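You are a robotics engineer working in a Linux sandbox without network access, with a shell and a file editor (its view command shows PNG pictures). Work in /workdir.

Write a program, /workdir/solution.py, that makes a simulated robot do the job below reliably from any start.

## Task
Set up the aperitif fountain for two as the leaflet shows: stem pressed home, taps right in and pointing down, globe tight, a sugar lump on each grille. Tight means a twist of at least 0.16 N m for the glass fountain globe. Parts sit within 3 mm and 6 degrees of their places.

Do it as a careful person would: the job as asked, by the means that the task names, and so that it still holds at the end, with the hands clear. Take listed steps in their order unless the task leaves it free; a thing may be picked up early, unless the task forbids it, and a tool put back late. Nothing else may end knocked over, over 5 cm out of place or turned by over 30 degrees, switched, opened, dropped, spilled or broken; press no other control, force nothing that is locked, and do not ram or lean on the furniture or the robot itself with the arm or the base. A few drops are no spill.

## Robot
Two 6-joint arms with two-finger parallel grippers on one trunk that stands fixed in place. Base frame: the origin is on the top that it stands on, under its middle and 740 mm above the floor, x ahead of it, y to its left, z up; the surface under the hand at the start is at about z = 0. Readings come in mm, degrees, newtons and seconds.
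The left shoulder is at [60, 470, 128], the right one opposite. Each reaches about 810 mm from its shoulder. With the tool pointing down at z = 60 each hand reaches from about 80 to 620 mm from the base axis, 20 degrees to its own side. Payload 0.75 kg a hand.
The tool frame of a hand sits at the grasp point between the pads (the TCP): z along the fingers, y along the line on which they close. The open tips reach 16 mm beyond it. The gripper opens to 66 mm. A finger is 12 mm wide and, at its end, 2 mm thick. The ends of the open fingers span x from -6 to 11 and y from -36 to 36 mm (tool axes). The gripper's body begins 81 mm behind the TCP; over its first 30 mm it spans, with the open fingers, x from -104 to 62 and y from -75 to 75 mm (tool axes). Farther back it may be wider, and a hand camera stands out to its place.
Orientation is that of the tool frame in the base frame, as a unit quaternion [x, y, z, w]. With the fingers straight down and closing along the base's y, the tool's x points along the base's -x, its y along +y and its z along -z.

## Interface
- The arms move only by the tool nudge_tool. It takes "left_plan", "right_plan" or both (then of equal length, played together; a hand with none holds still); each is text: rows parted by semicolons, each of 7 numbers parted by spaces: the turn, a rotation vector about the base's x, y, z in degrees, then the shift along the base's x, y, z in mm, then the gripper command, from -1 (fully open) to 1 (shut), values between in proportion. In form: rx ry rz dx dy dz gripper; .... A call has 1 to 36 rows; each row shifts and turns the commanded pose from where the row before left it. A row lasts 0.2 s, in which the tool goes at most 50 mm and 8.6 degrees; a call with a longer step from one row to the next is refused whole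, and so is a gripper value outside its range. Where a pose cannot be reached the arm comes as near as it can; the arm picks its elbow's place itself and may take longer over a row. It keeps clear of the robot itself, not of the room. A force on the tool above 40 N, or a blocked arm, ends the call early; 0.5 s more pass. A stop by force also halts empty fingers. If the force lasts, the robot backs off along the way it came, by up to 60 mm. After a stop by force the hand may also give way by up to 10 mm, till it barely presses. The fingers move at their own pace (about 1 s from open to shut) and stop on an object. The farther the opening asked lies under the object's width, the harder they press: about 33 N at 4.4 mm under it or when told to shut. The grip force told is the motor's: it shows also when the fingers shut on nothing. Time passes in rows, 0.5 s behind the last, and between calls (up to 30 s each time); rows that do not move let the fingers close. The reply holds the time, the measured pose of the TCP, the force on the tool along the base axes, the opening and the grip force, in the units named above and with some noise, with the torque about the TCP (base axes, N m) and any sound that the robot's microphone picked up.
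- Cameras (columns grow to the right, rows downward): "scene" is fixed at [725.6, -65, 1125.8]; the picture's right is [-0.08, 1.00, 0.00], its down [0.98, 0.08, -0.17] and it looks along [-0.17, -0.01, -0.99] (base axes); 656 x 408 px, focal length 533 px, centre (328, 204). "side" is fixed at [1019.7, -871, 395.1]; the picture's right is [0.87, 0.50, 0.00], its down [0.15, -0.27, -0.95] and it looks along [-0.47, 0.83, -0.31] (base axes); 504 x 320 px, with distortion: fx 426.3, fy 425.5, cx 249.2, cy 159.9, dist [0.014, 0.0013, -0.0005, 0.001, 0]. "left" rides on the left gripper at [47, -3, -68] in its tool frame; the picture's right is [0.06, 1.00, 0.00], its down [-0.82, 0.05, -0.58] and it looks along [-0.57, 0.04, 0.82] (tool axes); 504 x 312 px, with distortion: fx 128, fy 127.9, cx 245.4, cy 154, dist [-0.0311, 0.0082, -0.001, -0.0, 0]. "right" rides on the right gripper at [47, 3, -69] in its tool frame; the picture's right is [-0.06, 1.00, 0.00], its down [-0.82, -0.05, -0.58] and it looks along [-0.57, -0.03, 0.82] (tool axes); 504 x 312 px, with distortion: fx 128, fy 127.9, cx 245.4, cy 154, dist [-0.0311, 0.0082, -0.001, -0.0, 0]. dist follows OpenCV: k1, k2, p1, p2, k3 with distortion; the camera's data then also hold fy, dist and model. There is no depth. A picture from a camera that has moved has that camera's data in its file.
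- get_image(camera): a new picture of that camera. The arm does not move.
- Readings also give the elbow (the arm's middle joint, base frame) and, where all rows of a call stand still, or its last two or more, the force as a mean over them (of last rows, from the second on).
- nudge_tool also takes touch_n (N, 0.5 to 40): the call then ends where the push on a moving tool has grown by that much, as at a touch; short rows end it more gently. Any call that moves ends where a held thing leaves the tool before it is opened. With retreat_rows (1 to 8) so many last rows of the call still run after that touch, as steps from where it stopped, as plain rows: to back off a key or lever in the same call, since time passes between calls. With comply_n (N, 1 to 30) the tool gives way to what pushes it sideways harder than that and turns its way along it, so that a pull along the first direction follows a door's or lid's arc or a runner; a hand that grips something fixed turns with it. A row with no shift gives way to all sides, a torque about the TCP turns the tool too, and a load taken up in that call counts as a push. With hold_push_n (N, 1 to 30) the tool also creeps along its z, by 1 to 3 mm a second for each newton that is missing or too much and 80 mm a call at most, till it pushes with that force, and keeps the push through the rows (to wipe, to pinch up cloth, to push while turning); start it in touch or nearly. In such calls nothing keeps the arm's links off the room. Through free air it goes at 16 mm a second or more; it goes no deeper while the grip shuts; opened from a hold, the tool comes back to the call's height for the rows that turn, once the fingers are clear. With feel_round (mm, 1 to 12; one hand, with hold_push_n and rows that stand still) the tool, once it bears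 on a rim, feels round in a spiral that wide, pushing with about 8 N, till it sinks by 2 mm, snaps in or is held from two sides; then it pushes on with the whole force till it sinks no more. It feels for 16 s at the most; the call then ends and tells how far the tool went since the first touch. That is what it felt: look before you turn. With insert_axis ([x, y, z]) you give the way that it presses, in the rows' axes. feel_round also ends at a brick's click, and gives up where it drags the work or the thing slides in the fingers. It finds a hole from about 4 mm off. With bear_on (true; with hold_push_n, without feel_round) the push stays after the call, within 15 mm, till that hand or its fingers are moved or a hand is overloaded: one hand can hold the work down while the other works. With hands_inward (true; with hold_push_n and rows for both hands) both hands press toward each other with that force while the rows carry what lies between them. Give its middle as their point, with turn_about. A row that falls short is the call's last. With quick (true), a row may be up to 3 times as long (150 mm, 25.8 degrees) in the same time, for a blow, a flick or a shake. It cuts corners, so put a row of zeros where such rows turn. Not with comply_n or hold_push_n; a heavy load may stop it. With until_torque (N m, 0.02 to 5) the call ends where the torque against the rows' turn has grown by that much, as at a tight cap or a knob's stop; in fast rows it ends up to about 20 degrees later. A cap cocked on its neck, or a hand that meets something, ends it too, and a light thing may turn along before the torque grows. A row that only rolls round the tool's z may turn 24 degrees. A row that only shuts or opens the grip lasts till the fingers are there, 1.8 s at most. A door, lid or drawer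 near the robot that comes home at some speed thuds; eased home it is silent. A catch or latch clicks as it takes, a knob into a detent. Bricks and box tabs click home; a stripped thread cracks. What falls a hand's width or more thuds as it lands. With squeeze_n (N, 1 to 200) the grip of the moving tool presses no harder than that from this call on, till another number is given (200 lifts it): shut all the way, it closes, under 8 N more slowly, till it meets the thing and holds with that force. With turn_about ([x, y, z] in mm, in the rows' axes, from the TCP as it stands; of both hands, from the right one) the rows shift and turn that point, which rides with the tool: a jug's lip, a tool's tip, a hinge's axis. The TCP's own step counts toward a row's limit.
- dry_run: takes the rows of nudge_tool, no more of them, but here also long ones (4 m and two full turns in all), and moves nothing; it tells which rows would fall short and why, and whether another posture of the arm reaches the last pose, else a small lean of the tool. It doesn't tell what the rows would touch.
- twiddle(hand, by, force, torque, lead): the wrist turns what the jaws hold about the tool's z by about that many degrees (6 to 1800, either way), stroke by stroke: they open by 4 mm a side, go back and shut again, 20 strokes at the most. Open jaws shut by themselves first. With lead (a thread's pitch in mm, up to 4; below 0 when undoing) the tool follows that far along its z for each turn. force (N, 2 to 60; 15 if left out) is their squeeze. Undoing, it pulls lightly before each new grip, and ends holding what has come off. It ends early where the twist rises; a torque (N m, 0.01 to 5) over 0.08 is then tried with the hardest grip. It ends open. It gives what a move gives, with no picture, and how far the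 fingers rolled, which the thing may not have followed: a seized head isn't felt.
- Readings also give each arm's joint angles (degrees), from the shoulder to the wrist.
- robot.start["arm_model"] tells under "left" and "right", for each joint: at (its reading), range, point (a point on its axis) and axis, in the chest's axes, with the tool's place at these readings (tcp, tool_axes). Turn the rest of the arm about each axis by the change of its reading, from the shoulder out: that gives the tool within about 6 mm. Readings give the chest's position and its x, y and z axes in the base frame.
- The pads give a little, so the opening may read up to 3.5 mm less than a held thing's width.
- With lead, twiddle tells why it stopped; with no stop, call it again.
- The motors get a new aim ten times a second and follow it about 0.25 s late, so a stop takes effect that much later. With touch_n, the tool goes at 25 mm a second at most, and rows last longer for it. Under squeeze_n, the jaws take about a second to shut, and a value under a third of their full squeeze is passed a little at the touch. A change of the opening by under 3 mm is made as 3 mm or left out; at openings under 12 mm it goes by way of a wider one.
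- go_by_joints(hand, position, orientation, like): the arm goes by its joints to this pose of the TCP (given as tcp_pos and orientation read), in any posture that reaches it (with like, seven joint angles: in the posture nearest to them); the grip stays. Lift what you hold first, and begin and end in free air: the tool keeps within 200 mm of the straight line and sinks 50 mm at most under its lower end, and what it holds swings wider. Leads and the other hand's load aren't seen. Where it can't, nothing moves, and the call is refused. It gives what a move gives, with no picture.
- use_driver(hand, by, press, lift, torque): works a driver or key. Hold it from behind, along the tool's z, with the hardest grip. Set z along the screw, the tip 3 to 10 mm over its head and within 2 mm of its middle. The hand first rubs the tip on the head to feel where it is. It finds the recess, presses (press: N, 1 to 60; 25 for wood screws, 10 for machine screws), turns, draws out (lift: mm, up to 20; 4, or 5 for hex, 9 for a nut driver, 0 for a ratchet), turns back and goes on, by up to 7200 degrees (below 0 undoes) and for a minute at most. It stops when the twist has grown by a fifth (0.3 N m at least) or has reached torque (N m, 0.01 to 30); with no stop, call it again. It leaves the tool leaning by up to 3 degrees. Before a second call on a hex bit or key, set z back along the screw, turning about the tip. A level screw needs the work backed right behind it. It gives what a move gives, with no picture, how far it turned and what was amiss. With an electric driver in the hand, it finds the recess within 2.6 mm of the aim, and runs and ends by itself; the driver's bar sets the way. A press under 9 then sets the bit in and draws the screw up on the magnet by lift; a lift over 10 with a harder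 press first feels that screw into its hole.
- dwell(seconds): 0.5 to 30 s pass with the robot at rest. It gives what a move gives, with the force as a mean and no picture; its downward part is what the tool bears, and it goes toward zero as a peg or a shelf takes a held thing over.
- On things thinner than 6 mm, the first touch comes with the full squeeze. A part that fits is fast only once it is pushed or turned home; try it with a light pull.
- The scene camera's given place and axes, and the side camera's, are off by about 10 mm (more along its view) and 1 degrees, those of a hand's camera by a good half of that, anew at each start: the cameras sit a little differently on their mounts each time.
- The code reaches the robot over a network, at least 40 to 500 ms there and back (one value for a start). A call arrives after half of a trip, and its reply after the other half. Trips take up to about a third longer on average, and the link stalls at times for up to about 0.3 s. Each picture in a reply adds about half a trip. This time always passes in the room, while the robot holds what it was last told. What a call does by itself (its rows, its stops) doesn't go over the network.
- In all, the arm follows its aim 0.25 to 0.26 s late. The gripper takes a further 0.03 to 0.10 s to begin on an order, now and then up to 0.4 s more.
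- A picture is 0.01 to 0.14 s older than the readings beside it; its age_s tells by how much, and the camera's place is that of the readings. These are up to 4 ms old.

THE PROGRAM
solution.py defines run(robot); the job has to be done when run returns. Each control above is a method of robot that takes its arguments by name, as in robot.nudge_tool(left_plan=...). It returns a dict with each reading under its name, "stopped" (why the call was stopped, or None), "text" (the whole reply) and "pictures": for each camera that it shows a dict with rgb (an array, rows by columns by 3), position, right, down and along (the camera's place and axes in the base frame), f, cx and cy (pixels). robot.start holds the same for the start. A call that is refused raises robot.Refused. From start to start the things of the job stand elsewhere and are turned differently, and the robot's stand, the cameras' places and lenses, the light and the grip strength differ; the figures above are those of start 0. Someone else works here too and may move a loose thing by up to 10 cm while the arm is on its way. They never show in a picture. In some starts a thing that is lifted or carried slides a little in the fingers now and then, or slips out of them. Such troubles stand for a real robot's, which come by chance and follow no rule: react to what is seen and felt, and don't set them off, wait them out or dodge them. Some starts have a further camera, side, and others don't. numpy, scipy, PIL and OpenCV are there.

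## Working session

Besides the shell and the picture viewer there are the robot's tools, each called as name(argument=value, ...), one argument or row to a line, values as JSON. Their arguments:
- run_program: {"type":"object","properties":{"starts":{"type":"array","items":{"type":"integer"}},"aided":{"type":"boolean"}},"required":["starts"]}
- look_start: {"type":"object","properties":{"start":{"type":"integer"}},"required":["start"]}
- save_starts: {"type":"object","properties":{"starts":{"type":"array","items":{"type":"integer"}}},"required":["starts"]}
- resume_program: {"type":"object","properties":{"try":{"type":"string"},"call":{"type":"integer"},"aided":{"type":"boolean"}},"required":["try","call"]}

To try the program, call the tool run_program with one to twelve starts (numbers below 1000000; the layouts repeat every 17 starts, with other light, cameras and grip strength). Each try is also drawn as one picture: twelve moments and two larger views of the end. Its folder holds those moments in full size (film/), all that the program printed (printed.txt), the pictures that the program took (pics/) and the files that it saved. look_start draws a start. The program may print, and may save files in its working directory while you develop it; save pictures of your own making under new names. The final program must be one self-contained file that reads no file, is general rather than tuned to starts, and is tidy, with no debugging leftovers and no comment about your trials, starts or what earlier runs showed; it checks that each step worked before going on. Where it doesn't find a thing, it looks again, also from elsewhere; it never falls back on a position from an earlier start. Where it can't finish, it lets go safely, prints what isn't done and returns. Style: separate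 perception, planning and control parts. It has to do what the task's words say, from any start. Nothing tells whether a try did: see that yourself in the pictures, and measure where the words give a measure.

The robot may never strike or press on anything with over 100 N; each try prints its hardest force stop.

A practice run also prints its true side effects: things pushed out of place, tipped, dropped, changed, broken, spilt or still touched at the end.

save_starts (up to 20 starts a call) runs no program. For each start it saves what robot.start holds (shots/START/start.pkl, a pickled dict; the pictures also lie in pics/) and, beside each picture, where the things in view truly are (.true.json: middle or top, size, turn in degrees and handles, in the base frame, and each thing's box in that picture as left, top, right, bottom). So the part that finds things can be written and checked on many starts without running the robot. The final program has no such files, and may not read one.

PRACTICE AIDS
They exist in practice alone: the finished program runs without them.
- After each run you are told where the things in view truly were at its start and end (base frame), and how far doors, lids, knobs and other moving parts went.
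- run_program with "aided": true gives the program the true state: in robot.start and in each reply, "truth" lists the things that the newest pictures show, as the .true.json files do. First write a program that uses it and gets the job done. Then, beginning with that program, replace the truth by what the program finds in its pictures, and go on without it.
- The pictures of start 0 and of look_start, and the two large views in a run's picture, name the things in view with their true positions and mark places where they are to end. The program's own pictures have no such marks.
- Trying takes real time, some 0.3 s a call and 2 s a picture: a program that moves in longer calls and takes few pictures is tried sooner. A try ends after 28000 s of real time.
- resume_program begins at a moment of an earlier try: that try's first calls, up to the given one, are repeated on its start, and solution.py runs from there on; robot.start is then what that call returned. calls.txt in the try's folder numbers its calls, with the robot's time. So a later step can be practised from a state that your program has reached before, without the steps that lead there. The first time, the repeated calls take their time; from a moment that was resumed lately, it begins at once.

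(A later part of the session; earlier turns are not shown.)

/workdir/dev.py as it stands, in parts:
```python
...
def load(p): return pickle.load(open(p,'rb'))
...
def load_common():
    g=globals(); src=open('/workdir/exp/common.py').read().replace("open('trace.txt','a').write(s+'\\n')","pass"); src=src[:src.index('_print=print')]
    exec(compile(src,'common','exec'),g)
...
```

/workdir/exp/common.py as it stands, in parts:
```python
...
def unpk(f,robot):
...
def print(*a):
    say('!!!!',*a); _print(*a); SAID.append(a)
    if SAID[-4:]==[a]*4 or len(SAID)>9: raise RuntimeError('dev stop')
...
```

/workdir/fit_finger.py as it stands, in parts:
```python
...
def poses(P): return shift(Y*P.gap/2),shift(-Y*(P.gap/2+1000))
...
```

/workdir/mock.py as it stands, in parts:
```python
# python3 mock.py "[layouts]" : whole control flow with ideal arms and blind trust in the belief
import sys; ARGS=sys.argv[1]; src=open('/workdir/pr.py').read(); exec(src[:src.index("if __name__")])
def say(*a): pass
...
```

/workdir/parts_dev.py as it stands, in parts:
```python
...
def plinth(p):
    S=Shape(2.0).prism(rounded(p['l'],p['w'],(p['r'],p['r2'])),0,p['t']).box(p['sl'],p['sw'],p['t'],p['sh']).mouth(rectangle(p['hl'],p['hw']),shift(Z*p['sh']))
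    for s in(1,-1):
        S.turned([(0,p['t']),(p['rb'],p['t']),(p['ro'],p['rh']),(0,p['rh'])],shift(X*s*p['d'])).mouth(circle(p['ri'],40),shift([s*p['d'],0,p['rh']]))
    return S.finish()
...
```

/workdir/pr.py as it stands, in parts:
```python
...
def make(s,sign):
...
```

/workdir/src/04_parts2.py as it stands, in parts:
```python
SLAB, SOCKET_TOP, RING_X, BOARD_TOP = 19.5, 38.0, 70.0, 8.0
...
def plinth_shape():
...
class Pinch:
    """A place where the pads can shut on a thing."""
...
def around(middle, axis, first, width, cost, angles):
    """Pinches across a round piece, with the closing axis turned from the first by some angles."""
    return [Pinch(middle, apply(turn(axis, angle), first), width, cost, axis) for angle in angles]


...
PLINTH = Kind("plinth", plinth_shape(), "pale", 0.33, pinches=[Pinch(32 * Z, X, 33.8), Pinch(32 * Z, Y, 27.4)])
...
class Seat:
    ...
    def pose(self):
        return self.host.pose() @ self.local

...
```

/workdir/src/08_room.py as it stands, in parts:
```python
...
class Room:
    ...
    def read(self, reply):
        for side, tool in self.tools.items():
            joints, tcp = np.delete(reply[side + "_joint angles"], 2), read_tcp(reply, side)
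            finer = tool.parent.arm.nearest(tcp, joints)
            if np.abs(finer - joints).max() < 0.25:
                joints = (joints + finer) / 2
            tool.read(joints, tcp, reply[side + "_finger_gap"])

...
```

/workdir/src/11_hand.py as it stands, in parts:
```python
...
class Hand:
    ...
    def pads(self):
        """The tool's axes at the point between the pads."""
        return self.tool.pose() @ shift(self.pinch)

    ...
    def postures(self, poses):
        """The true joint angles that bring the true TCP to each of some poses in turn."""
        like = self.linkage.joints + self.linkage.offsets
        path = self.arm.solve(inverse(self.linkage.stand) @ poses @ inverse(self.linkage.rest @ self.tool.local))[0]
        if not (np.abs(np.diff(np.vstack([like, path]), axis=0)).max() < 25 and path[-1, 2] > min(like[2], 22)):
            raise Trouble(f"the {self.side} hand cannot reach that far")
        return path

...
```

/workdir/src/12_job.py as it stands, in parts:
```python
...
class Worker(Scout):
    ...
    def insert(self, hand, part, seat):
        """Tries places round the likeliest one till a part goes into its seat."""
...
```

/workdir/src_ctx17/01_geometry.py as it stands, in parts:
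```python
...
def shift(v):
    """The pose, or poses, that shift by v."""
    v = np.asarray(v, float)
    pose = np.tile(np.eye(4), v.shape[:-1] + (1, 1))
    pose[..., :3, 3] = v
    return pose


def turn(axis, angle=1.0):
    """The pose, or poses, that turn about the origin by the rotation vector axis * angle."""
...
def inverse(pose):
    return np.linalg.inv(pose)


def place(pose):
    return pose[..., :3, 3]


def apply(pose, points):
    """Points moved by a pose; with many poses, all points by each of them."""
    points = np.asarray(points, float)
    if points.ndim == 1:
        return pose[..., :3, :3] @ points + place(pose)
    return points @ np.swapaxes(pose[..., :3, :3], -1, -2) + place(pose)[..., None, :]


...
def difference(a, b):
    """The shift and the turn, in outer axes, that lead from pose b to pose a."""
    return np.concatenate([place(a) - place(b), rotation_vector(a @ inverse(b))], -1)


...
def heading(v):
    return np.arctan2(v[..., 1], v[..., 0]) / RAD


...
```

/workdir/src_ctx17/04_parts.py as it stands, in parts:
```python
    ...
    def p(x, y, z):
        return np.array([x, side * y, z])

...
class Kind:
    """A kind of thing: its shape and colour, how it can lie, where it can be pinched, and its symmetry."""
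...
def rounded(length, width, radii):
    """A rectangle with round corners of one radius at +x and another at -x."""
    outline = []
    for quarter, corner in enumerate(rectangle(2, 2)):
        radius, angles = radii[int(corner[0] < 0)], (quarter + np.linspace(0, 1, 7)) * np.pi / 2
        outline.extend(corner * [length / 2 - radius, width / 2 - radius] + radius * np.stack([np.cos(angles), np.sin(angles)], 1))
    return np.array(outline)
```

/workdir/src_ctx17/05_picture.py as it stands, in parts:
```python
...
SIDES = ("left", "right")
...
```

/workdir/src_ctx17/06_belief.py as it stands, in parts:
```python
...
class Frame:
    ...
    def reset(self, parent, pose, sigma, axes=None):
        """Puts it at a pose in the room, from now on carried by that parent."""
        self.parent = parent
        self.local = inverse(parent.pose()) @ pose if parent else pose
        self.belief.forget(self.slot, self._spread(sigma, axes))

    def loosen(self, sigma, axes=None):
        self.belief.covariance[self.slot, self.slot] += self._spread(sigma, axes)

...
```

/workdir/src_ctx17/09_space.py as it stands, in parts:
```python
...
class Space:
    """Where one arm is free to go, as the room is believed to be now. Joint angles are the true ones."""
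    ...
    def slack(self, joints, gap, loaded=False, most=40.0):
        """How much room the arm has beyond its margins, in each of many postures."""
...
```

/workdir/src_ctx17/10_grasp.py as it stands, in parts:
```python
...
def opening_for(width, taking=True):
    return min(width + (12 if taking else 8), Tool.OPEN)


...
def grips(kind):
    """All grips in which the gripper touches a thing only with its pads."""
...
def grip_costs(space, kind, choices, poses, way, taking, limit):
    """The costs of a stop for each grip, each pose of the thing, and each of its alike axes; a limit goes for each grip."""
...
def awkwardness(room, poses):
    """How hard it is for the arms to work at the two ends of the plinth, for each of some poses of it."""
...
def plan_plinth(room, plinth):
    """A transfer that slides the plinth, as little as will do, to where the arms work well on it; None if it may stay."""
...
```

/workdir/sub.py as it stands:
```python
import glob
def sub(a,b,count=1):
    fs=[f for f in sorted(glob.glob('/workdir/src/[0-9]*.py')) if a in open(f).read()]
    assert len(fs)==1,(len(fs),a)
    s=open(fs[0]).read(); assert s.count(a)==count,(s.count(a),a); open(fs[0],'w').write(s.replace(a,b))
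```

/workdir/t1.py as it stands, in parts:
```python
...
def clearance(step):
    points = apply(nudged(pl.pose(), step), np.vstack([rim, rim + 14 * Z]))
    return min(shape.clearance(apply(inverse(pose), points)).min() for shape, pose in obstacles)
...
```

```bash
cd /workdir && sed -n 1,6p src/04_parts2.py; sed -n 55,204p src/04_parts2.py; grep -n -A32 "def gripper_balls" src/0*.py
```

```text
SLAB, SOCKET_TOP, RING_X, BOARD_TOP = 19.5, 38.0, 70.0, 8.0
HEAD_END, HEAD_TOP, TAP_HEIGHT, BARREL_X = 22.0, 155.8, 144.0, 48.0


    """From the face of its collar, with x along the pipe."""
    pipe, barrel = frame(np.zeros(3), X, Y), shift(X * BARREL_X)
    shape = Shape(1.0).box(10, 10, -17.3, 0, pipe).turned([(0, 0), (8.8, 0), (8.8, 2.2), (5.65, 2.2), (5.65, 39)], pipe)
    shape.turned([(0, -20.7), (3, -20.7), (4.7, -8.7), (10, -8.7), (10, 12.3), (0, 12.3)], barrel)
    return shape.mouth(circle(6, 16), barrel @ shift(12.3 * Z))


def key_shape():
    """Its thin collar is in the fingers' way, but is no help in seeing it."""
    shape = Shape(1.0).box(27, 4.2, 21, 29.5).turned([(0, 0), (2.7, 0), (4, 2), (4, 16.7), (7, 16.7), (7, 30), (0, 30)])
    return shape.solid(np.vstack([circle(8.5, 12) + z * Z for z in (15, 16.7)]), opaque=False)


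def globe_shape():
    """Its foot can be seen through the glass and through the collar."""
    shape = Shape(2.0).turned([(0, 0), (19, 0), (19, 14), (0, 14)]).mouth(circle(5.5, 16), shift(14 * Z))
    shape.turned([(19, 14), (34.8, 22.7), (46.3, 36.2), (50, 51.8), (46.3, 67.5), (37, 78.7), (28, 86)], opaque=False)
    shape.turned([(0, 86), (28, 86), (28, 104), (0, 104)], opaque=False).wall(24, 27, 86, 104, opaque=True)
    return shape.mouth(circle(23.3, 40), shift(104 * Z))


@dataclasses.dataclass
class Pinch:
    """A place where the pads can shut on a thing."""
    middle: np.ndarray
    axis: np.ndarray            # along which they shut
    width: float
    cost: float = 0
    roll: tuple = (0, 0, 0)     # the axis of a round piece


def around(middle, axis, first, width, cost, angles):
    """Pinches across a round piece, with the closing axis turned from the first by some angles."""
    return [Pinch(middle, apply(turn(axis, angle), first), width, cost, axis) for angle in angles]


HALF_TURN, ROUND = turn(Z, [0, 180]), turn(Z, np.arange(0, 360, 15))

PLINTH = Kind("plinth", plinth_shape(), "pale", 0.33, pinches=[Pinch(32 * Z, X, 33.8), Pinch(32 * Z, Y, 27.4)])
BOARDS = (Kind("stem board", board_shape(1), "blue"), Kind("globe board", board_shape(-1), "blue"))
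LEAFLET = Kind("leaflet", leaflet_shape(), "pale")
STEM = Kind("stem", stem_shape(), "pale", 0.35, [Y], [X, Z], alike=HALF_TURN,
            pinches=around(101 * Z, Z, X, 14.4, 0, range(0, 180, 15)) + [Pinch(144 * Z, X, 44, 0.7), Pinch(144 * Z, Y, 24.8, 0.7)])
GLASS = Kind("glass", glass_shape(), "green", 0.22, [Z], [leaning(15), X],
             [Pinch(69 * Z, Y, 51.7), Pinch(44 * Z, Y, 47, 6), Pinch(2 * Z, Y, 48, 10)], ROUND)
GRILLE = Kind("grille", grille_shape(), "pale", 0.42, [Z], [leaning(17)], [Pinch(12 * Z, Y, 58.4)], ROUND)
LUMP = Kind("sugar lump", Shape(1.5).box(27, 18, -5.8, 5.8), "pale", 0.45, [Z], [Y, X],
            [Pinch(3.5 * Z, Y, 18), Pinch(3.5 * Z, X, 27, 0.2)], turn([0 * Z, X, Y, Z], 180))
TAP = Kind("tap", tap_shape(), "brass", 0.35, [Y, -Y, leaning(15)], [Z, -Z],
           around(23 * X, X, Y, 11.3, 0.2, range(0, 180, 15))
           + [pinch for angle in range(-45, 46, 15) for pinch in around([BARREL_X, 0, 1.5], Z, Y, 20, (angle / 42) ** 2, [angle])])
KEY = Kind("key", key_shape(), "dark", 0.33, [[0.3, 1, 0], [-0.3, 1, 0]], [Z, Y, -Z], alike=HALF_TURN,
           pinches=around(24 * Z, Z, Y, 14, 0, (-15, 0, 15)) + [Pinch(25.2 * Z, X, 27, 0.3)]
           + around(8 * Z, Z, Y, 8, 2, range(0, 180, 30)) + around(4.5 * Z, Z, Y, 8, 3, range(0, 180, 30)))
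GLOBE = Kind("globe", globe_shape(), "green", 0.42, [Z, leaning(55)], [leaning(103), leaning(113)], [Pinch(96 * Z, Y, 56)], ROUND)
FLAT = (PLINTH, *BOARDS)


@dataclasses.dataclass
class Fit:
    """How a kind of part is handled and goes into its seat."""
    way: np.ndarray     # out of the seat, in the part's axes
    tip: np.ndarray     # the point that goes in first
    depth: float        # how far it goes in
    inside: float       # how near to home it has to get to be surely past the seat's mouth
    play: float         # how far off the middle it can sit there
    probe: float        # the push with which it seeks the mouth, in N
    force: float        # the most push with which it goes home, in N
    squeeze: float      # in N
    weight: float       # in N
    thread: float = 0   # the last part of the way, which it has to be screwed
    beyond: float = 5   # how far past home the hand may press, which covers the part's sliding in the fingers
    snaps: bool = False

    @property
    def deep(self):
        return self.depth > 10

    @property
    def loose(self):
        return self.play > 1


FITS = {STEM: Fit(Z, 2 * Z, 16, 12.5, 0.3, 4.5, 30, 200, 1.5, beyond=14, snaps=True),
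        GLASS: Fit(Z, 0 * Z, 5, 2.5, 0.8, 3, 1.5, 18, 0.8),
        GRILLE: Fit(Z, 0 * Z, 7, 3.5, 1.5, 1.5, 1.5, 15, 0.3),
        LUMP: Fit(Z, -5.8 * Z, 3, 3.5, 1.5, 1.5, 0, 8, 0),
        TAP: Fit(X, -17.3 * X, 17.3, 13.5, 0.5, 3, 6, 200, 0.4, beyond=1.6),
        KEY: Fit(Z, 0 * Z, 15.5, 12, 0.4, 3, 8, 200, 0.1, beyond=2.5),
        GLOBE: Fit(Z, 0 * Z, 11, 8, 0.3, 1.5, 1.5, 200, 2, thread=6),
        PLINTH: Fit(Z, 0 * Z, 0, 0, 0, 0, 0, 200, 6)}
TIGHT = 0.2     # the twist that makes the globe tight with some to spare, in N m


@dataclasses.dataclass(eq=False)
class Seat:
    """A place for a kind of part on the thing that takes it."""
    kind: Kind
    host: object
    local: np.ndarray
    unscrewed: float = 0    # how much of the way is still to be screwed
    part: object = None     # the part that is in it
    snapped: bool = False   # whether that has been heard to snap in
    done: bool = False      # whether it has been seen to sit right
    mendings: int = 0       # how often it had to be put right

    def pose(self):
        return self.host.pose() @ self.local

    def way(self):
        """The direction out of it."""
        return self.pose()[:3, :3] @ FITS[self.kind].way

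    def turns(self, sweep, step):
        """Turns about it, clockwise and in steps, up to some angle."""
        return turn_about(place(self.pose()), self.way(), -np.arange(0, sweep + 1.0, step))

    def offset(self, part):
        """Where the tip of a part is from its place, in the seat's axes."""
        tip = FITS[self.kind].tip
        return apply(inverse(self.pose()) @ part.pose(), tip) - tip

    def height(self, part):
        """How far a part still has to go in."""
        return self.offset(part) @ FITS[self.kind].way

    def aside(self, part):
        return self.offset(part) - self.height(part) * FITS[self.kind].way

    def holds(self, part):
        """Whether a part sits within the limits of the task, leaving aside what has to be screwed.

        Till it has been put right twice, it has to be well within them, and to have snapped in if it is made to.
        """
        strict = self.mendings < 3
        if strict and FITS[self.kind].snaps and not self.snapped:
            return False
        share = 1 if not strict else 0.9 if self.done else 0.76
        off = distance(part.pose(), self.pose())[1] if self.kind.alike is not ROUND else angle_between(part.pose()[:3, 2], self.way())
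        return norm(self.aside(part)) < 3 * share and self.height(part) - self.unscrewed < 2 * share and off < 6 * share ** 1.3

    def rests_on(self, other):
        """Whether its part stands on that of another seat."""
        return self.host is other.host and norm((place(self.local) - place(other.local))[:2]) < 1 and self.local[2, 3] > other.local[2, 3]

    def holding(self, part, height, aside=0):
        """The TCP that holds a part, as it lies in the fingers, at some height before its place."""
        return self.pose() @ shift(FITS[self.kind].way * height + aside) @ inverse(part.local)


src/04_parts.py:44:def gripper_balls(gap):
src/04_parts.py-45-    fingers = [(FINGER_BALLS + [0, gap / 2, 0, 0, 0]) * [1, side, 1, 1, 1] for side in (1, -1)]
src/04_parts.py-46-    return np.vstack([GRIPPER_BALLS, *fingers])
src/04_parts.py-47-
src/04_parts.py-48-
src/04_parts.py-49-def arm_balls(arm, joints, at_tool):
src/04_parts.py-50-    """Centres, radii and margins of balls that cover an arm, and of those given in its tool's axes."""
src/04_parts.py-51-    links = arm.links(joints)
src/04_parts.py-52-    groups = ((links[1], UPPER_ARM_BALLS), (links[2], FOREARM_BALLS), (links[-1], at_tool))
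src/04_parts.py-53-    return np.concatenate([apply(link, balls[:, :3]) for link, balls in groups], -2), *np.vstack([b for _, b in groups])[:, 3:].T
src/04_parts.py-54-
src/04_parts.py-55-
src/04_parts.py-56-class Balls:
src/04_parts.py-57-    """Balls in the room, which can be in the way like a shape."""
src/04_parts.py-58-
src/04_parts.py-59-    def __init__(self, centres, radii):
src/04_parts.py-60-        self.centres, self.radii = centres, radii
src/04_parts.py-61-        self.middle = centres.mean(0)
src/04_parts.py-62-        self.radius = (norm(centres - self.middle) + radii).max()
src/04_parts.py-63-
src/04_parts.py-64-    @property
src/04_parts.py-65-    def corners(self):
src/04_parts.py-66-        return self.centres[:, None] + self.radii[:, None, None] * SPOKES
src/04_parts.py-67-
src/04_parts.py-68-    def clearance(self, points):
src/04_parts.py-69-        return (cdist(points, self.centres) - self.radii).min(1)
src/04_parts.py-70-
src/04_parts.py-71-    def hides(self, eye, points, slack=0.0):
src/04_parts.py-72-        rays, centres = points - eye, self.centres - eye
src/04_parts.py-73-        reach, lengths = rays @ centres.T, (rays * rays).sum(1)[:, None]
src/04_parts.py-74-        share = np.clip(reach / lengths, 0, 1)
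src/04_parts.py-75-        return ((centres * centres).sum(1) - 2 * share * reach + share ** 2 * lengths < (self.radii - slack) ** 2).any(1)
src/04_parts.py-76-
```

```bash
cd /workdir && cat src/11_hand.py
```

```text
# ======================================================================================
# Control
# ======================================================================================

class Trouble(Exception):
    """A step did not go as planned."""


class Hand:
    """Drives one arm and its gripper.

    Friction gives each joint some play: the command has to lead by a certain angle before the joint
    follows. That lead is known roughly for either direction and is learned from every free move.
    The joints are springs, so a further lead makes the hand push.
    """

    PARKED = np.array([0, -20, 100, 0, 90, 0.0])
    PLAY = np.array([0.14, 0.78, 0.42, 0.2, 0.22, 0.3])
    STIFFNESS = np.array([170, 270, 400, 62, 65, 10]) * RAD * 1000   # N mm for each degree

    def __init__(self, robot, room, side, pair):
        self.robot, self.room, self.side, self.pair = robot, room, side, pair
        self.tool = room.tools[side]
        self.linkage = self.tool.parent
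        self.arm = self.linkage.arm
        self.command, self.command_sure = self.linkage.joints, False
        self.opening = Tool.OPEN
        self.pinch = np.zeros(3)                        # the point between the pads at which it holds
        self.roll = np.zeros(3)                         # the axis of a round piece that it holds, in that thing's axes
        self.match = 0.0                                # how well its camera has shown what it holds
        self.heard = ""
        self.learned = np.zeros((2, 6))
        self.weight = 0.0                               # of what it carries, in N
        self.push = np.zeros(3)                         # the force that it is to exert ...
        self.push_point = np.zeros(3)                   # ... at this point in the tool's axes
        self.reply = robot.start

    def pads(self):
        """The tool's axes at the point between the pads."""
        return self.tool.pose() @ shift(self.pinch)

    def levers(self, joints, point):
        """How a point in the tool's axes moves with each joint, in mm for a radian, as columns."""
        motions = self.arm.joint_twists(joints) / RAD
        return motions[:3] + np.cross(motions[3:].T, apply(self.arm.tcp(joints), point)).T

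    def leads(self, joints):
        """The leads at which the joints begin to move down and up, as two rows."""
        forearm, wrist, tcp = (self.levers(joints, p)[2] / 1000 for p in (
            apply(inverse(self.arm.tcp(joints)), place(self.arm.links(joints)[2])), -Z * self.arm.tool, np.zeros(3)))
        sag = forearm * [0, 1.2, 0, 0, 0, 0] + wrist * [0, 1.3, 0.3, 0, 0, 0] + tcp * [0, 1.0, 0.6, 2.7, 1.0, 0]
        play = self.PLAY + np.abs(sag) * [0, 0.3, 0.3, 0, 0, 0]
        load = self.push @ self.levers(joints, self.push_point) + self.weight * tcp * 1000
        return sag + load / self.STIFFNESS + np.outer([-1, 1], play) + self.learned

    def note(self, reply):
        """Takes in a reply; tells whether the robot stopped early, after which it commands both arms to where they are."""
        self.reply = reply
        self.heard += str(reply.get("heard", ""))
        self.room.read(reply)
        for hand in self.pair.values() if reply["stopped"] else ():
            hand.command, hand.command_sure = hand.linkage.joints, False
        if "left the tool" in reply["text"]:
            raise Trouble("a thing slipped out of the fingers")
        if "out of reach" in reply["text"]:
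            self.command_directly(self.linkage.joints)
            raise Trouble(f"the {self.side} hand cannot reach that far")
        return bool(reply["stopped"])

    def command_directly(self, joints):
        """Lets the robot itself go to a posture, which also tells its exact command."""
        pose = self.arm.tcp(joints)
        self.command, self.command_sure = joints, False
        with contextlib.suppress(self.robot.Refused):
            self.command_sure = not self.note(self.robot.go_by_joints(
                hand=self.side, position=place(pose).tolist(), like=np.insert(joints, 2, 0).tolist(),
                orientation=Rotation.from_matrix(pose[:3, :3]).as_quat().tolist()))

    def send(self, commands, **options):
        """Plays joint commands, one a row; tells whether the robot stopped early."""
        commands = np.vstack([self.command, commands])
        poses = self.arm.tcp(commands)
        far, turned = distance(poses[1:], poses[:-1])
        parts = 1 + np.maximum(far / 46, turned / 8).astype(int)
        commands = np.vstack([np.linspace(a, b, n + 1)[1:] for a, b, n in zip(commands, commands[1:], parts)])
        grip = 1 - 2 * self.opening / Tool.OPEN
        for first in range(0, len(commands), 36):
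            poses = self.arm.tcp(np.vstack([self.command, commands[first:first + 36]]))
            rows = np.roll(difference(poses[1:], poses[:-1]), 3, 1)
            plan = "; ".join(" ".join(f"{value:.4f}" for value in (*row, grip)) for row in rows)
            try:
                reply = self.robot.nudge_tool(**{self.side + "_plan": plan}, **options)
            except self.robot.Refused as refusal:
                raise Trouble(f"the robot refused a move ({refusal})") from None
            if self.note(reply):
                return True
            self.command = commands[first:first + 36][-1]
        return False

    def follow(self, path, speed, free=True, **options):
        """Moves the true joints along a path at that many mm a row, easing in and out.

        After a free move the command eases back into the play, so that the joints do not creep on.
        """
        start = self.linkage.joints
        path = np.vstack([start, np.asarray(path) - self.linkage.offsets])
        poses = self.arm.tcp(path)
        lengths = np.maximum(distance(poses[1:], poses[:-1])[0], norm(np.diff(path, axis=0) * [9, 9, 7, 5, 5, 4]))
        marks = np.concatenate([[0], np.cumsum(lengths + 1e-6)])
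        count = 1 + int(marks[-1] / speed + 0.7)
        paces = np.minimum(1, np.minimum(np.arange(count) + 1, count - np.arange(count)) / 2.5)
        targets = np.stack([np.interp(np.cumsum(paces) / paces.sum() * marks[-1], marks, q) for q in path.T], 1)
        down, up = self.leads(start)
        lean = np.clip((self.command - start - down) / np.maximum(up - down, 0.1), 0, 1)
        commands, run = [], np.zeros(6)
        for target, step in zip(targets, np.diff(np.vstack([start, targets]), axis=0)):
            lean = np.clip(lean + step / 0.04, 0, 1)
            run = np.where(run * step > 0, run + step, step)
            down, up = self.leads(target)
            commands.append(target + down + lean * (up - down))
        aim = commands[-1]
        if free:
            commands += [aim, aim, aim + (0.5 - lean) * (up - down) * [0, 0.6, 0.5, 0, 0, 0]]
        stopped = self.send(commands, **options)
        if free and not stopped:
            self._learn(aim, run)
        return stopped

    def _learn(self, aim, run):
        """Moves the leads of the direction in which each joint last ran toward those that it needed."""
        surplus = np.clip(aim - self.linkage.joints - self.leads(self.linkage.joints), -0.7, 0.7)
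        news = np.where(np.outer([-1, 1], run) > 0.1, surplus * [0.35, 0.5, 0.3, 0.2, 0.2, 0.2], 0)
        self.learned += news + 0.4 * news[::-1]
        middle, half = self.learned.mean(0), np.diff(self.learned, axis=0)[0] / 2
        self.learned = middle + np.outer([-1, 1], np.clip(half, -0.5 * self.PLAY, 0.6 * self.PLAY))

    def postures(self, poses):
        """The true joint angles that bring the true TCP to each of some poses in turn."""
        like = self.linkage.joints + self.linkage.offsets
        path = self.arm.solve(inverse(self.linkage.stand) @ poses @ inverse(self.linkage.rest @ self.tool.local))[0]
        if not (np.abs(np.diff(np.vstack([like, path]), axis=0)).max() < 25 and path[-1, 2] > min(like[2], 22)):
            raise Trouble(f"the {self.side} hand cannot reach that far")
        return path

    def glide(self, goal, speed=12, **options):
        """Moves the TCP straight to a pose."""
        now = self.tool.pose()
        far, turned = distance(goal, now)
        shares = np.linspace(0, 1, 2 + int(far / 8 + turned / 3))[1:]
        return self.follow(self.postures(nudged(now, np.outer(shares, difference(goal, now)))), speed, **options)

    def travel(self, goal, speed=40):
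        """Goes round all that is in the way to a pose of the TCP, or to a posture; if need be by way of where it parks."""
        space, gap = Space(self.room, self.side), max(self.tool.gap, self.opening)
        posture, parked = goal if goal.ndim == 1 else space.postures(goal), self.PARKED + self.linkage.offsets
        path = space.route([space.joints, posture], gap) or space.route([space.joints, parked, posture], gap)
        if not path:
            raise Trouble(f"the {self.side} hand finds no way")
        stopped = self.follow(path, speed) or f"{self.side} forearm leant" in self.reply["text"]
        if not stopped and not self.command_sure and space.slack(posture, self.tool.gap, True) > 15:
            self.command_directly(self.command)
        if stopped or np.abs(self.linkage.joints + self.linkage.offsets - posture).max() > 4:
            raise Trouble(f"the {self.side} arm met something on its way")

    def park(self):
        if np.abs(self.linkage.joints - self.PARKED).max() > 10:
            self.travel(self.PARKED + self.linkage.offsets)

    def settle(self, goal, tolerance, point=np.zeros(3), weights=np.eye(3), tries=4):
        """Corrects the pose till a point in the tool's axes misses by less than the tolerance; gives the miss.

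        The shoulder, which has most play, is left out of corrections that hardly need it.
        """
        self.postures(goal[None])
        for left in range(tries, -1, -1):
            now, joints = self.tool.pose(), self.linkage.joints + self.linkage.offsets
            miss = np.concatenate([weights @ (apply(goal, point) - apply(now, point)), 0.4 * difference(goal, now)[3:]])
            if norm(miss) < tolerance or not left:
                return norm(miss)
            rows = np.vstack([weights @ self.levers(joints, point) * RAD, 0.4 * self.arm.joint_twists(joints)[3:] / RAD])
            step = np.linalg.solve(rows.T @ rows + 0.002 * np.eye(6), rows.T @ miss)
            rows[:, 1] = 0
            without = np.linalg.solve(rows.T @ rows + 0.002 * np.eye(6), rows.T @ miss)
            if self.follow([joints + (without if norm(rows @ without - miss) < 0.6 * tolerance else step)], 6):
                raise Trouble(f"the {self.side} hand met something")

    def press(self, goal, way, point, most, force=0.0, lead=2.5):
        """Feels its way to a pose from the side of way, pushing harder where it sticks, up to some force.

        It ends early at a sound. Gives how far a point in the tool's axes still is from its goal.
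        """
        def height():
            return (apply(self.tool.pose(), point) - apply(goal, point)) @ way

        self.push_point, self.heard, gap = point, "", self.tool.gap
        for _ in range(30):
            before = height()
            if before < 0.3 or self.heard:
                break
            self.push = -force * way
            stopped = self.glide(shift(way * (before - lead)) @ goal, 3, free=False)
            if not self.heard and (stopped or abs(self.tool.gap - gap) > 2.5):
                raise Trouble(f"what the {self.side} hand pressed jammed or came loose in its fingers")
            if before - height() < 0.6:
                if force >= most:
                    break
                force = min(force + max(1.5, most / 6), most)
        return height()

    def back_off(self):
        self.glide(self.tool.pose() @ shift(-BACK_OFF * Z), 8, free=False)

    def relax(self):
        """Stops pushing and stays where it is."""
        self.push = np.zeros(3)
        easy = self.linkage.joints + self.leads(self.linkage.joints).mean(0)
        self.send([(self.command + easy) / 2, easy])

    def set_jaws(self, opening, squeeze=200):
        self.opening = opening
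        self.send([self.command], squeeze_n=squeeze)
        for _ in range(3):
            if opening < 1 and self.reply[self.side + "_gripper_force"] > 1 or abs(self.tool.gap - opening) < 2.5:
                break
            self.send([self.command] * 2)
```

```bash
cd /workdir && cat pr.py | head -40; grep -i "plinth" runs/044_start144/printed.txt | head -5; python3 - <<'E'
import json,glob
for s in range(17):
    t=json.load(open(f'/workdir/shots/{s}/pics/000_scene.true.json')) if glob.glob(f'/workdir/shots/{s}/pics/000_scene.true.json') else None
    if t is None: print(glob.glob(f'/workdir/shots/{s}/*')); break
    t=t if isinstance(t,list) else t.get('things',t)
    for x in t:
        if 'plinth' in x['name']: print(s,{k:v for k,v in x.items() if k not in('box',)})
E
grep -h "not where it was" runs/03[6-8]*/trace.txt runs/044*/trace.txt | sort | uniq -c; sed -n 25,43p src/04_parts.py
```

```text
# paper run: python3 pr.py "[layouts]" : plans all steps from true poses
exec(open('/workdir/dev.py').read()); load_common()
def truth(s):
    th={}
    for c,u in itertools.product(['scene','side','left','right'],(s,s+17)):
        try: d=json.load(open(f'/workdir/shots/{u}/pics/000_{c}.true.json'))
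        except: continue
        for t in d['things']:
            if 'size' in t and not any(k[0]==t['name'] and norm(np.subtract(v['centre'],t['centre']))<25 for k,v in th.items()): th[(t['name'],str(t['centre']))]=t
    return list(th.values())
class R:
    def __init__(s,st): s.start=st
def make(s,sign):
    w=Job(R(start_of(s))); room=w.room; sg=np.zeros(6); room.front=720
    for k in SIDES: room.tools[k].read(Hand.PARKED,room.tools[k].parent.arm.tcp(Hand.PARKED),66)
    for t in truth(s):
        n=t['name']; c=np.array(t['centre'],float); pose=shift(c*[1,1,0])@turn(Z,t['yaw']); word=n.split()[-1]
        if n.startswith('board'): room.add(BOARDS['globe' in n],pose,sg)
        elif word=='plinth': w.plinth=room.add(PLINTH,pose,sg)
        elif word=='leaflet': room.add(LEAFLET,pose@turn(Z,-90)@shift(96*X),sg)
        elif word in BY_WORD:
            k=BY_WORD[word]; tl=t['tilt']
            r=turn(Y,-tl) if k is TAP and tl<40 else turn(X,sign*tl)
            b=room.add(k,shift(c)@turn(Z,t['yaw'])@r@shift(-k.shape.middle),sg); b.inspected=True; w.parts.append(b)
    for b in w.parts:
        low=(apply(b.pose(),b.shape.hull)[:,2]).min()-room.ground(b.middle())
        if low<0: b.reset(None,shift(-low*Z)@b.pose(),sg)
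    for kind,host,places in STEPS: w.seats+=[Seat(kind,body,local,FITS[kind].thread) for body in room.of_kind(host) for local in places]
    return w
def paper(s,sign):
    w=make(s,sign); room=w.room; t=time.time(); out=[]
    if len(w.parts)!=12: out.append('PARTS %d'%len(w.parts))
    tr=0
    for _ in range(4):
        T=plan_plinth(room,w.plinth)
        if not T: break
        w.plinth.reset(None,T.goal,np.zeros(6)); tr+=1
    out.append('pl(%.0f,%.0f,%.0f)%s'%(*place(w.plinth.pose())[:2],heading(w.plinth.pose()[:3,0]),'*'*tr))
    for _ in range(20):
        undone=[x for x in w.seats if not x.done]
Trouble: the plinth is not where it was.
0 {'name': 'marble fountain plinth', 'centre': [503.0, -35.0, 19.0], 'size': [250.0, 120.0, 38.0], 'yaw': 3.0, 'tilt': 0, 'foot_top_z': [0.0, 38.0]}
1 {'name': 'marble fountain plinth', 'centre': [471.0, -81.0, 19.0], 'size': [250.0, 120.0, 38.0], 'yaw': -163.0, 'tilt': 0, 'foot_top_z': [0.0, 38.0]}
2 {'name': 'marble fountain plinth', 'centre': [533.0, -24.0, 19.0], 'size': [250.0, 120.0, 38.0], 'yaw': -144.0, 'tilt': 0, 'foot_top_z': [0.0, 38.0]}
3 {'name': 'marble fountain plinth', 'centre': [447.0, 36.0, 19.0], 'size': [250.0, 120.0, 38.0], 'yaw': -12.0, 'tilt': 0, 'foot_top_z': [0.0, 38.0]}
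4 {'name': 'marble fountain plinth', 'centre': [491.0, -7.0, 19.0], 'size': [250.0, 120.0, 38.0], 'yaw': 20.0, 'tilt': 0, 'foot_top_z': [0.0, 38.0]}
5 {'name': 'marble fountain plinth', 'centre': [534.0, 84.0, 19.0], 'size': [250.0, 120.0, 38.0], 'yaw': 16.0, 'tilt': 0, 'foot_top_z': [0.0, 38.0]}
6 {'name': 'marble fountain plinth', 'centre': [546.0, 57.0, 19.0], 'size': [250.0, 120.0, 38.0], 'yaw': 6.0, 'tilt': 0, 'foot_top_z': [0.0, 38.0]}
7 {'name': 'marble fountain plinth', 'centre': [489.0, 93.0, 19.0], 'size': [250.0, 120.0, 38.0], 'yaw': 166.0, 'tilt': 0, 'foot_top_z': [0.0, 38.0]}
8 {'name': 'marble fountain plinth', 'centre': [538.0, 87.0, 19.0], 'size': [250.0, 120.0, 38.0], 'yaw': 1.0, 'tilt': 0, 'foot_top_z': [0.0, 38.0]}
9 {'name': 'marble fountain plinth', 'centre': [479.0, -17.0, 19.0], 'size': [250.0, 120.0, 38.0], 'yaw': -10.0, 'tilt': 0, 'foot_top_z': [0.0, 38.0]}
10 {'name': 'marble fountain plinth', 'centre': [546.0, -11.0, 19.0], 'size': [250.0, 120.0, 38.0], 'yaw': -28.0, 'tilt': 0, 'foot_top_z': [0.0, 38.0]}
11 {'name': 'marble fountain plinth', 'centre': [502.0, 6.0, 19.0], 'size': [250.0, 120.0, 38.0], 'yaw': -158.0, 'tilt': 0, 'foot_top_z': [0.0, 38.0]}
12 {'name': 'marble fountain plinth', 'centre': [499.0, -32.0, 19.0], 'size': [250.0, 120.0, 38.0], 'yaw': -175.0, 'tilt': 0, 'foot_top_z': [0.0, 38.0]}
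13 {'name': 'marble fountain plinth', 'centre': [510.0, -16.0, 19.0], 'size': [250.0, 120.0, 38.0], 'yaw': -20.0, 'tilt': 0, 'foot_top_z': [0.0, 38.0]}
14 {'name': 'marble fountain plinth', 'centre': [545.0, 4.0, 19.0], 'size': [250.0, 120.0, 38.0], 'yaw': -135.0, 'tilt': 0, 'foot_top_z': [0.0, 38.0]}
15 {'name': 'marble fountain plinth', 'centre': [472.0, -13.0, 19.0], 'size': [250.0, 120.0, 38.0], 'yaw': 94.0, 'tilt': 0, 'foot_top_z': [0.0, 38.0]}
16 {'name': 'marble fountain plinth', 'centre': [534.0, -16.0, 19.0], 'size': [250.0, 120.0, 38.0], 'yaw': -170.0, 'tilt': 0, 'foot_top_z': [0.0, 38.0]}
      1 !!!! Trouble: the grille is not where it was.
      1 !!!! Trouble: the key is not where it was.
      1 !!!! Trouble: the plinth is not where it was.
      1 !!!! Trouble: the tap is not where it was.
FINGERS = {side: finger_shape(side) for side in (1, -1)}

EYE, GAZE = np.array([47, 0, -68]), unit([-0.57, 0, 0.82])    # about where the camera sits and looks, in tool axes

# Balls that cover the arm's links, the gripper and one finger (y from the pad outward): x, y, z, radius, margin.
UPPER_ARM_BALLS = np.array([[0, y, z, 30, 11] for y in (-26, 26) for z in np.linspace(90, 306, 7)])
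FOREARM_BALLS = np.array([[0, 0, z, 34, 15] for z in np.linspace(45, 261, 7)])
GRIPPER_BALLS = np.array([
    *([0, y, -92, 20, 7] for y in (-62, -37, -12, 12, 37, 62)),
    *([x, y, z, 17, 6] for x, z in ((-97, -113), (-79, -121)) for y in (-10, 10)),
    [-50, 0, -112, 22, 7], [52, 0, -76, 14, 6], [35, 0, -88, 11, 6],
    [0, 0, -125, 32, 8], [0, 0, -160, 30, 8], [0, 0, -200, 36, 10]], float)
FINGER_BALLS = np.array([
    [-0.4, 1.2, 14, 2, 0.8], [5.4, 1.2, 14, 2, 0.8], [-1, 2, 10, 3, 0.8], [5, 2, 10, 3, 0.8],
    [-2, 3.2, 5, 4, 0.8], [5.5, 3.2, 5, 4, 0.8], [-4, 5.8, -3, 5.2, 1], [6, 5.8, -3, 5.2, 1],
    [-6, 9.5, -15, 7.5, 1.5], [6.5, 9.5, -15, 7.5, 1.5], [-9, 13.5, -30, 10, 2], [7, 13.5, -30, 10, 2],
    [-16, 17, -49, 12, 3], [0, 17, -49, 12, 3], [15, 17, -49, 12, 3], [-9, 17, -69, 13, 3], [9, 17, -69, 13, 3]])
```

```bash
cd /workdir && export OMP_NUM_THREADS=1; cat > t3.py <<'E'
src=open('/workdir/pr.py').read(); exec(src[:src.index('def paper')])
var=sys.argv[1]
if var=='ring':
    PLINTH.pinches=PLINTH.pinches+[p for s in (1,-1) for p in around([s*RING_X,0,26],Z,Y,57,3,range(0,180,15))]
if var=='skew':
    PLINTH.pinches=PLINTH.pinches+around(32*Z,Z,X,36,3,(-15,15))+around(32*Z,Z,Y,31,3,(-15,15))
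print(len(grips(PLINTH).poses))
rng=np.random.default_rng(1); bad=0; n=0
for s in range(17):
  for k in range(2):
    w=make(s,1); room=w.room; pl=w.plinth; p0=pl.pose()
    obstacles = Space(room, "left", [pl], alone=True).obstacles
    outline = np.column_stack([rounded(250, 120, (45, 29)), np.full(28, 4)])
    for _ in range(100):
        a=rng.uniform(-80,80); d=rng.uniform(50,100); p=shift(apply(turn(Z,a),d*X))@p0
        pts=apply(p,outline)
        if pts[:,0].max()<735 and min(shape.clearance(apply(inverse(q), pts)).min() for shape, q in obstacles)>3: break
    else: continue
    pl.reset(None,p,np.zeros(6)); tr=[]
    for _ in range(4):
        T=plan_plinth(room,pl)
        if not T: break
        pl.reset(None,T.goal,np.zeros(6)); tr.append(round(T.cost,1))
    aw=awkwardness(room,pl.pose()[None])[0]; n+=1; bad+=aw>4
    print(s,place(p)[:2].round(),round(heading(p[:2,0])),'->',place(pl.pose())[:2].round(),round(heading(pl.pose()[:2,0])),tr,round(aw,2),'BAD'*(aw>4),flush=True)
print(var,bad,n)
E
(timeout 560 python3 t3.py none > t3a.txt 2>&1 &) ; timeout 560 python3 t3.py ring > t3b.txt 2>&1; sleep 5; cat t3a.txt t3b.txt
```

```text
114
Traceback (most recent call last):
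  File "/workdir/t3.py", line 25, in <module>
    print(s,place(p)[:2].round(),round(heading(p[:2,0])),'->',place(pl.pose())[:2].round(),round(heading(pl.pose()[:2,0])),tr,round(aw,2),'BAD'*(aw>4),flush=True)
                                                                                                                                          ~~~~~^^~~~~~
TypeError: can't multiply sequence by non-int of type 'numpy.bool'
114
Traceback (most recent call last):
  File "/workdir/t3.py", line 25, in <module>
    print(s,place(p)[:2].round(),round(heading(p[:2,0])),'->',place(pl.pose())[:2].round(),round(heading(pl.pose()[:2,0])),tr,round(aw,2),'BAD'*(aw>4),flush=True)
                                                                                                                                          ~~~~~^^~~~~~
TypeError: can't multiply sequence by non-int of type 'numpy.bool'
```

```bash
cd /workdir && export OMP_NUM_THREADS=1; sed -i "s/'BAD'\*(aw>4)/'BAD'*int(aw>4)/; s/0,26\]/0,26.6]/" t3.py
(timeout 570 python3 t3.py none > t3a.txt 2>&1 &) ; timeout 560 python3 t3.py skew > t3b.txt 2>&1; sleep 5; cat t3a.txt t3b.txt
```

```text
114
0 [600. -32.] 3 -> [460. -32.] -42 [np.float64(1.1), np.float64(0.1)] 0.02 
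0 [565. -71.] 3 -> [465. -51.] -27 [np.float64(0.0)] 0.15 
1 [514. -25.] -163 -> [454. -25.] -118 [np.float64(0.2)] 0.08 
1 [522. -74.] -163 -> [462. -34.] -103 [np.float64(0.1)] 0.04 
2 [591.  26.] -144 -> [491.   6.] -99 [np.float64(0.2)] 0.01 
2 [582.  17.] -144 -> [502.  -3.] -99 [np.float64(0.2)] 0.07 
3 [546.  32.] -12 -> [506.  -8.] -72 [np.float64(0.1)] 0.12 
3 [510.  43.] -12 -> [470.   3.] -72 [np.float64(0.1)] 0.0 
4 [547.  -4.] 20 -> [507.  16.] 80 [np.float64(0.1)] 0.06 
4 [575.  23.] 20 -> [495.   3.] 80 [np.float64(0.4)] 0.02 
5 [587.  78.] 16 -> [407.  98.] 76 [np.float64(4.2), np.float64(2.7)] 0.02 
5 [595. 100.] 16 -> [395. 100.] 76 [np.float64(2.7), np.float64(1.7)] 0.01 
6 [590. 118.] 6 -> [470.  78.] 36 [np.float64(0.3)] 0.22 
6 [581.  16.] 6 -> [461.  56.] 21 [np.float64(0.5)] 0.22 
7 [540. 171.] 166 -> [420. 111.] 91 [np.float64(2.1)] 0.38 
7 [526. 157.] 166 -> [406.  97.] 91 [np.float64(2.7)] 0.06 
8 [579.  57.] 1 -> [459.  77.] 16 [np.float64(0.1)] 0.49 
8 [576. 139.] 1 -> [456.  79.] 31 [np.float64(0.4)] 0.12 
9 [544.  57.] -10 -> [464.  57.] 20 [np.float64(0.5)] 0.29 
9 [511.  46.] -10 -> [471.  26.] -85 [np.float64(0.1)] 0.01 
10 [596.   2.] -28 -> [496. -18.] -88 [np.float64(0.7)] 0.04 
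10 [602.  16.] -28 -> [502. -24.] -73 [np.float64(0.7)] 0.05 
11 [546.  47.] -158 -> [466.  47.] -143 [np.float64(0.2)] 0.03 
11 [534.  48.] -158 -> [474.  48.] -143 [np.float64(0.2)] 0.07 
12 [535.  14.] -175 -> [455. -46.] 155 [np.float64(0.1)] 0.1 
12 [561. -54.] -175 -> [501. -14.] -85 [np.float64(0.1)] 0.03 
13 [561.  14.] -20 -> [461.  -6.] -80 [np.float64(0.2)] 0.09 
13 [558. -30.] -20 -> [458. -10.] -65 [np.float64(0.3)] 0.0 
14 [601. -40.] -135 -> [501.   0.] -90 [np.float64(0.2)] 0.02 
14 [610.  34.] -135 -> [510.  14.] -105 [np.float64(1.7)] 0.11 
15 [515.  38.] 94 -> [495.  18.] 79 [np.float64(0.0)] 0.01 
15 [531.  -6.] 94 -> [531.  -6.] 94 [] 0.41 
16 [545.  45.] -170 -> [425.  25.] 145 [np.float64(0.6)] 0.26 
16 [576. -50.] -170 -> [456. -10.] -95 [np.float64(0.1)] 0.0 
none 0 34
226
0 [600. -32.] 3 -> [460. -32.] -42 [np.float64(1.1), np.float64(0.1)] 0.02 
0 [565. -71.] 3 -> [465. -51.] -27 [np.float64(0.0)] 0.15 
1 [514. -25.] -163 -> [454. -25.] -118 [np.float64(0.2)] 0.08 
1 [522. -74.] -163 -> [462. -34.] -103 [np.float64(0.1)] 0.04 
2 [591.  26.] -144 -> [491.   6.] -99 [np.float64(0.2)] 0.01 
2 [582.  17.] -144 -> [502.  -3.] -99 [np.float64(0.2)] 0.07 
3 [546.  32.] -12 -> [506.  -8.] -72 [np.float64(0.1)] 0.12 
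3 [510.  43.] -12 -> [470.   3.] -72 [np.float64(0.1)] 0.0 
4 [547.  -4.] 20 -> [507.  16.] 80 [np.float64(0.1)] 0.06 
4 [575.  23.] 20 -> [495.   3.] 80 [np.float64(0.4)] 0.02 
5 [587.  78.] 16 -> [407.  98.] 76 [np.float64(4.2), np.float64(2.7)] 0.02 
5 [595. 100.] 16 -> [395. 100.] 76 [np.float64(2.7), np.float64(1.7)] 0.01 
6 [590. 118.] 6 -> [470.  78.] 36 [np.float64(0.3)] 0.22 
6 [581.  16.] 6 -> [461.  56.] 21 [np.float64(0.5)] 0.22 
7 [540. 171.] 166 -> [420. 111.] 91 [np.float64(2.1)] 0.38 
7 [526. 157.] 166 -> [406.  97.] 91 [np.float64(2.7)] 0.06 
8 [579.  57.] 1 -> [459.  77.] 16 [np.float64(0.1)] 0.49 
8 [576. 139.] 1 -> [456.  79.] 31 [np.float64(0.4)] 0.12 
9 [544.  57.] -10 -> [464.  57.] 20 [np.float64(0.5)] 0.29 
9 [511.  46.] -10 -> [471.  26.] -85 [np.float64(0.1)] 0.01 
10 [596.   2.] -28 -> [496. -18.] -88 [np.float64(0.7)] 0.04 
10 [602.  16.] -28 -> [502. -24.] -73 [np.float64(0.7)] 0.05 
11 [546.  47.] -158 -> [466.  47.] -143 [np.float64(0.2)] 0.03 
11 [534.  48.] -158 -> [474.  48.] -143 [np.float64(0.2)] 0.07 
12 [535.  14.] -175 -> [455. -46.] 155 [np.float64(0.1)] 0.1 
12 [561. -54.] -175 -> [501. -14.] -85 [np.float64(0.1)] 0.03 
13 [561.  14.] -20 -> [461.  -6.] -80 [np.float64(0.2)] 0.09 
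13 [558. -30.] -20 -> [458. -10.] -65 [np.float64(0.3)] 0.0 
14 [601. -40.] -135 -> [501.   0.] -90 [np.float64(0.2)] 0.02 
14 [610.  34.] -135 -> [510.  14.] -105 [np.float64(1.7)] 0.11 
15 [515.  38.] 94 -> [495.  18.] 79 [np.float64(0.0)] 0.01 
15 [531.  -6.] 94 -> [531.  -6.] 94 [] 0.41 
16 [545.  45.] -170 -> [425.  25.] 145 [np.float64(0.6)] 0.26 
16 [576. -50.] -170 -> [456. -10.] -95 [np.float64(0.1)] 0.0 
skew 0 34
```

```bash
cd /workdir && export OMP_NUM_THREADS=1; cat > t2.py <<'E'
exec(open('/workdir/dev.py').read()); load_common()
PLINTH.pinches=PLINTH.pinches+around(32*Z,Z,X,36,3,(-15,15))+around(32*Z,Z,Y,31,3,(-15,15))
n,w=unpk('runs/044_start144/ck/0014_next.pkl',None)
room=w.room; pl=w.plinth
print(pl.kind is PLINTH, len(grips(pl.kind).poses))
t=time.time(); T=plan_plinth(room,pl); print(time.time()-t)
if T: print(T.side,T.cost,T.width,difference(T.goal,pl.pose()), (pl.pose()@T.grip)[:3,:3])
g=grips(PLINTH)
for side in SIDES:
    sp=Space(room,side,[pl],alone=True)
    c=grip_costs(sp,PLINTH,g,pl.pose()[None],0*Z,True,60)[:,0]
    print(side,c.shape,np.sort(c.min(1))[:8])
    tools=(pl.pose()@PLINTH.alike@g.poses[:,None])[:,0]
    j=sp.postures(tools); ok=np.isfinite(j[...,0])
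    for i in np.flatnonzero(ok):
        if g.widths[i]>30: print(side,i,g.widths[i],tools[i,:3,2].round(2),j[i].round(),sp.slack(j[i],opening_for(g.widths[i])).round(1))
E
python3 t2.py
```

```text
True 226
6.487156867980957
left (226, 1) [inf inf inf inf inf inf inf inf]
left 138 31.0 [ 0.74 -0.19 -0.64] [ 41.  46.  70. -51.  27.  66.] -19.5
left 139 31.0 [ 0.62 -0.16 -0.77] [ 40.  48.  60. -27.  38.  42.] -20.0
left 140 31.0 [ 0.48 -0.12 -0.87] [ 39.  55.  44. -15.  55.  30.] -22.8
left 158 31.0 [ 0.48 -0.12 -0.87] [  39.   54.   46.  -15.   54. -149.] -22.4
left 159 31.0 [ 0.62 -0.16 -0.77] [  40.   48.   61.  -28.   37. -137.] -19.8
left 160 31.0 [ 0.74 -0.19 -0.64] [  41.   45.   71.  -52.   26. -112.] -19.6
left 161 31.0 [ 0.84 -0.21 -0.5 ] [ 42.  45.  78. -90.  24. -75.] -21.5
left 162 31.0 [ 0.62 -0.16 -0.77] [ 40.  48.  61. -27.  38.  43.] -19.4
left 163 31.0 [ 0.48 -0.12 -0.87] [ 39.  54.  44. -15.  55.  30.] -22.3
left 179 31.0 [ 0.48 -0.12 -0.87] [  39.   53.   47.  -15.   54. -149.] -21.9
left 180 31.0 [ 0.74 -0.19 -0.64] [  42.   45.   72.  -53.   26. -112.] -19.0
left 181 31.0 [ 0.84 -0.21 -0.5 ] [ 43.  45.  79. -91.  24. -74.] -21.0
left 182 31.0 [ 0.74  0.21 -0.64] [ 47.  60.  41. -51.  62.  82.] -45.9
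left 204 31.0 [ 0.74  0.21 -0.64] [ 47.  60.  42. -51.  62. -98.] -46.2
left 205 31.0 [ 0.83  0.24 -0.5 ] [ 49.  60.  49. -65.  60. -85.] -49.7
left 224 31.0 [ 0.74  0.21 -0.64] [ 48.  59.  43. -51.  62. -97.] -46.2
left 225 31.0 [ 0.83  0.24 -0.5 ] [ 50.  59.  50. -66.  60. -85.] -49.8
right (226, 1) [inf inf inf inf inf inf inf inf]
```

```bash
cd /workdir && export OMP_NUM_THREADS=1; python3 - <<'E'
import sys; sys.path.insert(0,'/workdir')
from sub import sub
sub('''PLINTH = Kind("plinth", plinth_shape(), "pale", 0.33, pinches=[Pinch(32 * Z, X, 33.8), Pinch(32 * Z, Y, 27.4)])''',
'''PLINTH = Kind("plinth", plinth_shape(), "pale", 0.33, pinches=[Pinch(32 * Z, X, 33.8), Pinch(32 * Z, Y, 27.4)]
              + [pinch for x in (RING_X, -RING_X) for pinch in around([x, 0, 26.2], Z, Y, 57, 4, range(0, 180, 15))])''')
sub('''plinth.loosen([1, 1, 1, 1, 1, 5], plinth.pose() @ shift(32 * Z))''','''plinth.loosen([1, 1, 1, 1, 1, 5], shift(place(hand.pads())))''')
sub('''"""Slides the plinth over the table by its socket, bearing''','''"""Slides the plinth over the table by its socket or a ring, bearing''')
E
sed -i '/^PLINTH.pinches/d' t2.py; python3 t2.py | head -30; grep -n -A12 "def loosen" src/06*.py; cat exp/resume.txt; grep -n "resume" exp/common.py
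```

```text
True 162
6.199564695358276
left (162, 1) [inf inf inf inf inf inf inf inf]
right (162, 1) [inf inf inf inf inf inf inf inf]
79:    def loosen(self, sigma, axes=None):
80-        self.belief.covariance[self.slot, self.slot] += self._spread(sigma, axes)
81-
82-    def doubt(self, other, point):
83-        """How uncertain the place of a point on it is, seen from another frame."""
84-        link = self.motion() - other.motion()
85-        link = link[:3] + np.cross(link[3:].T, point).T
86-        return np.sqrt(np.trace(link @ self.belief.covariance @ link.T))
87-
88-
89-class Linkage:
90-    """The true place of an arm's end: each joint is read with an offset, and the arm stands shifted."""
91-
/workdir/runs/034_start8/ck/0942_next.pkl
137:            spy.n,w=unpk(open('/workdir/exp/resume.txt').read().split()[0],spy); w.room.read(robot.start)
141:            if 'recover' in open('/workdir/exp/resume.txt').read(): w.recover()
```

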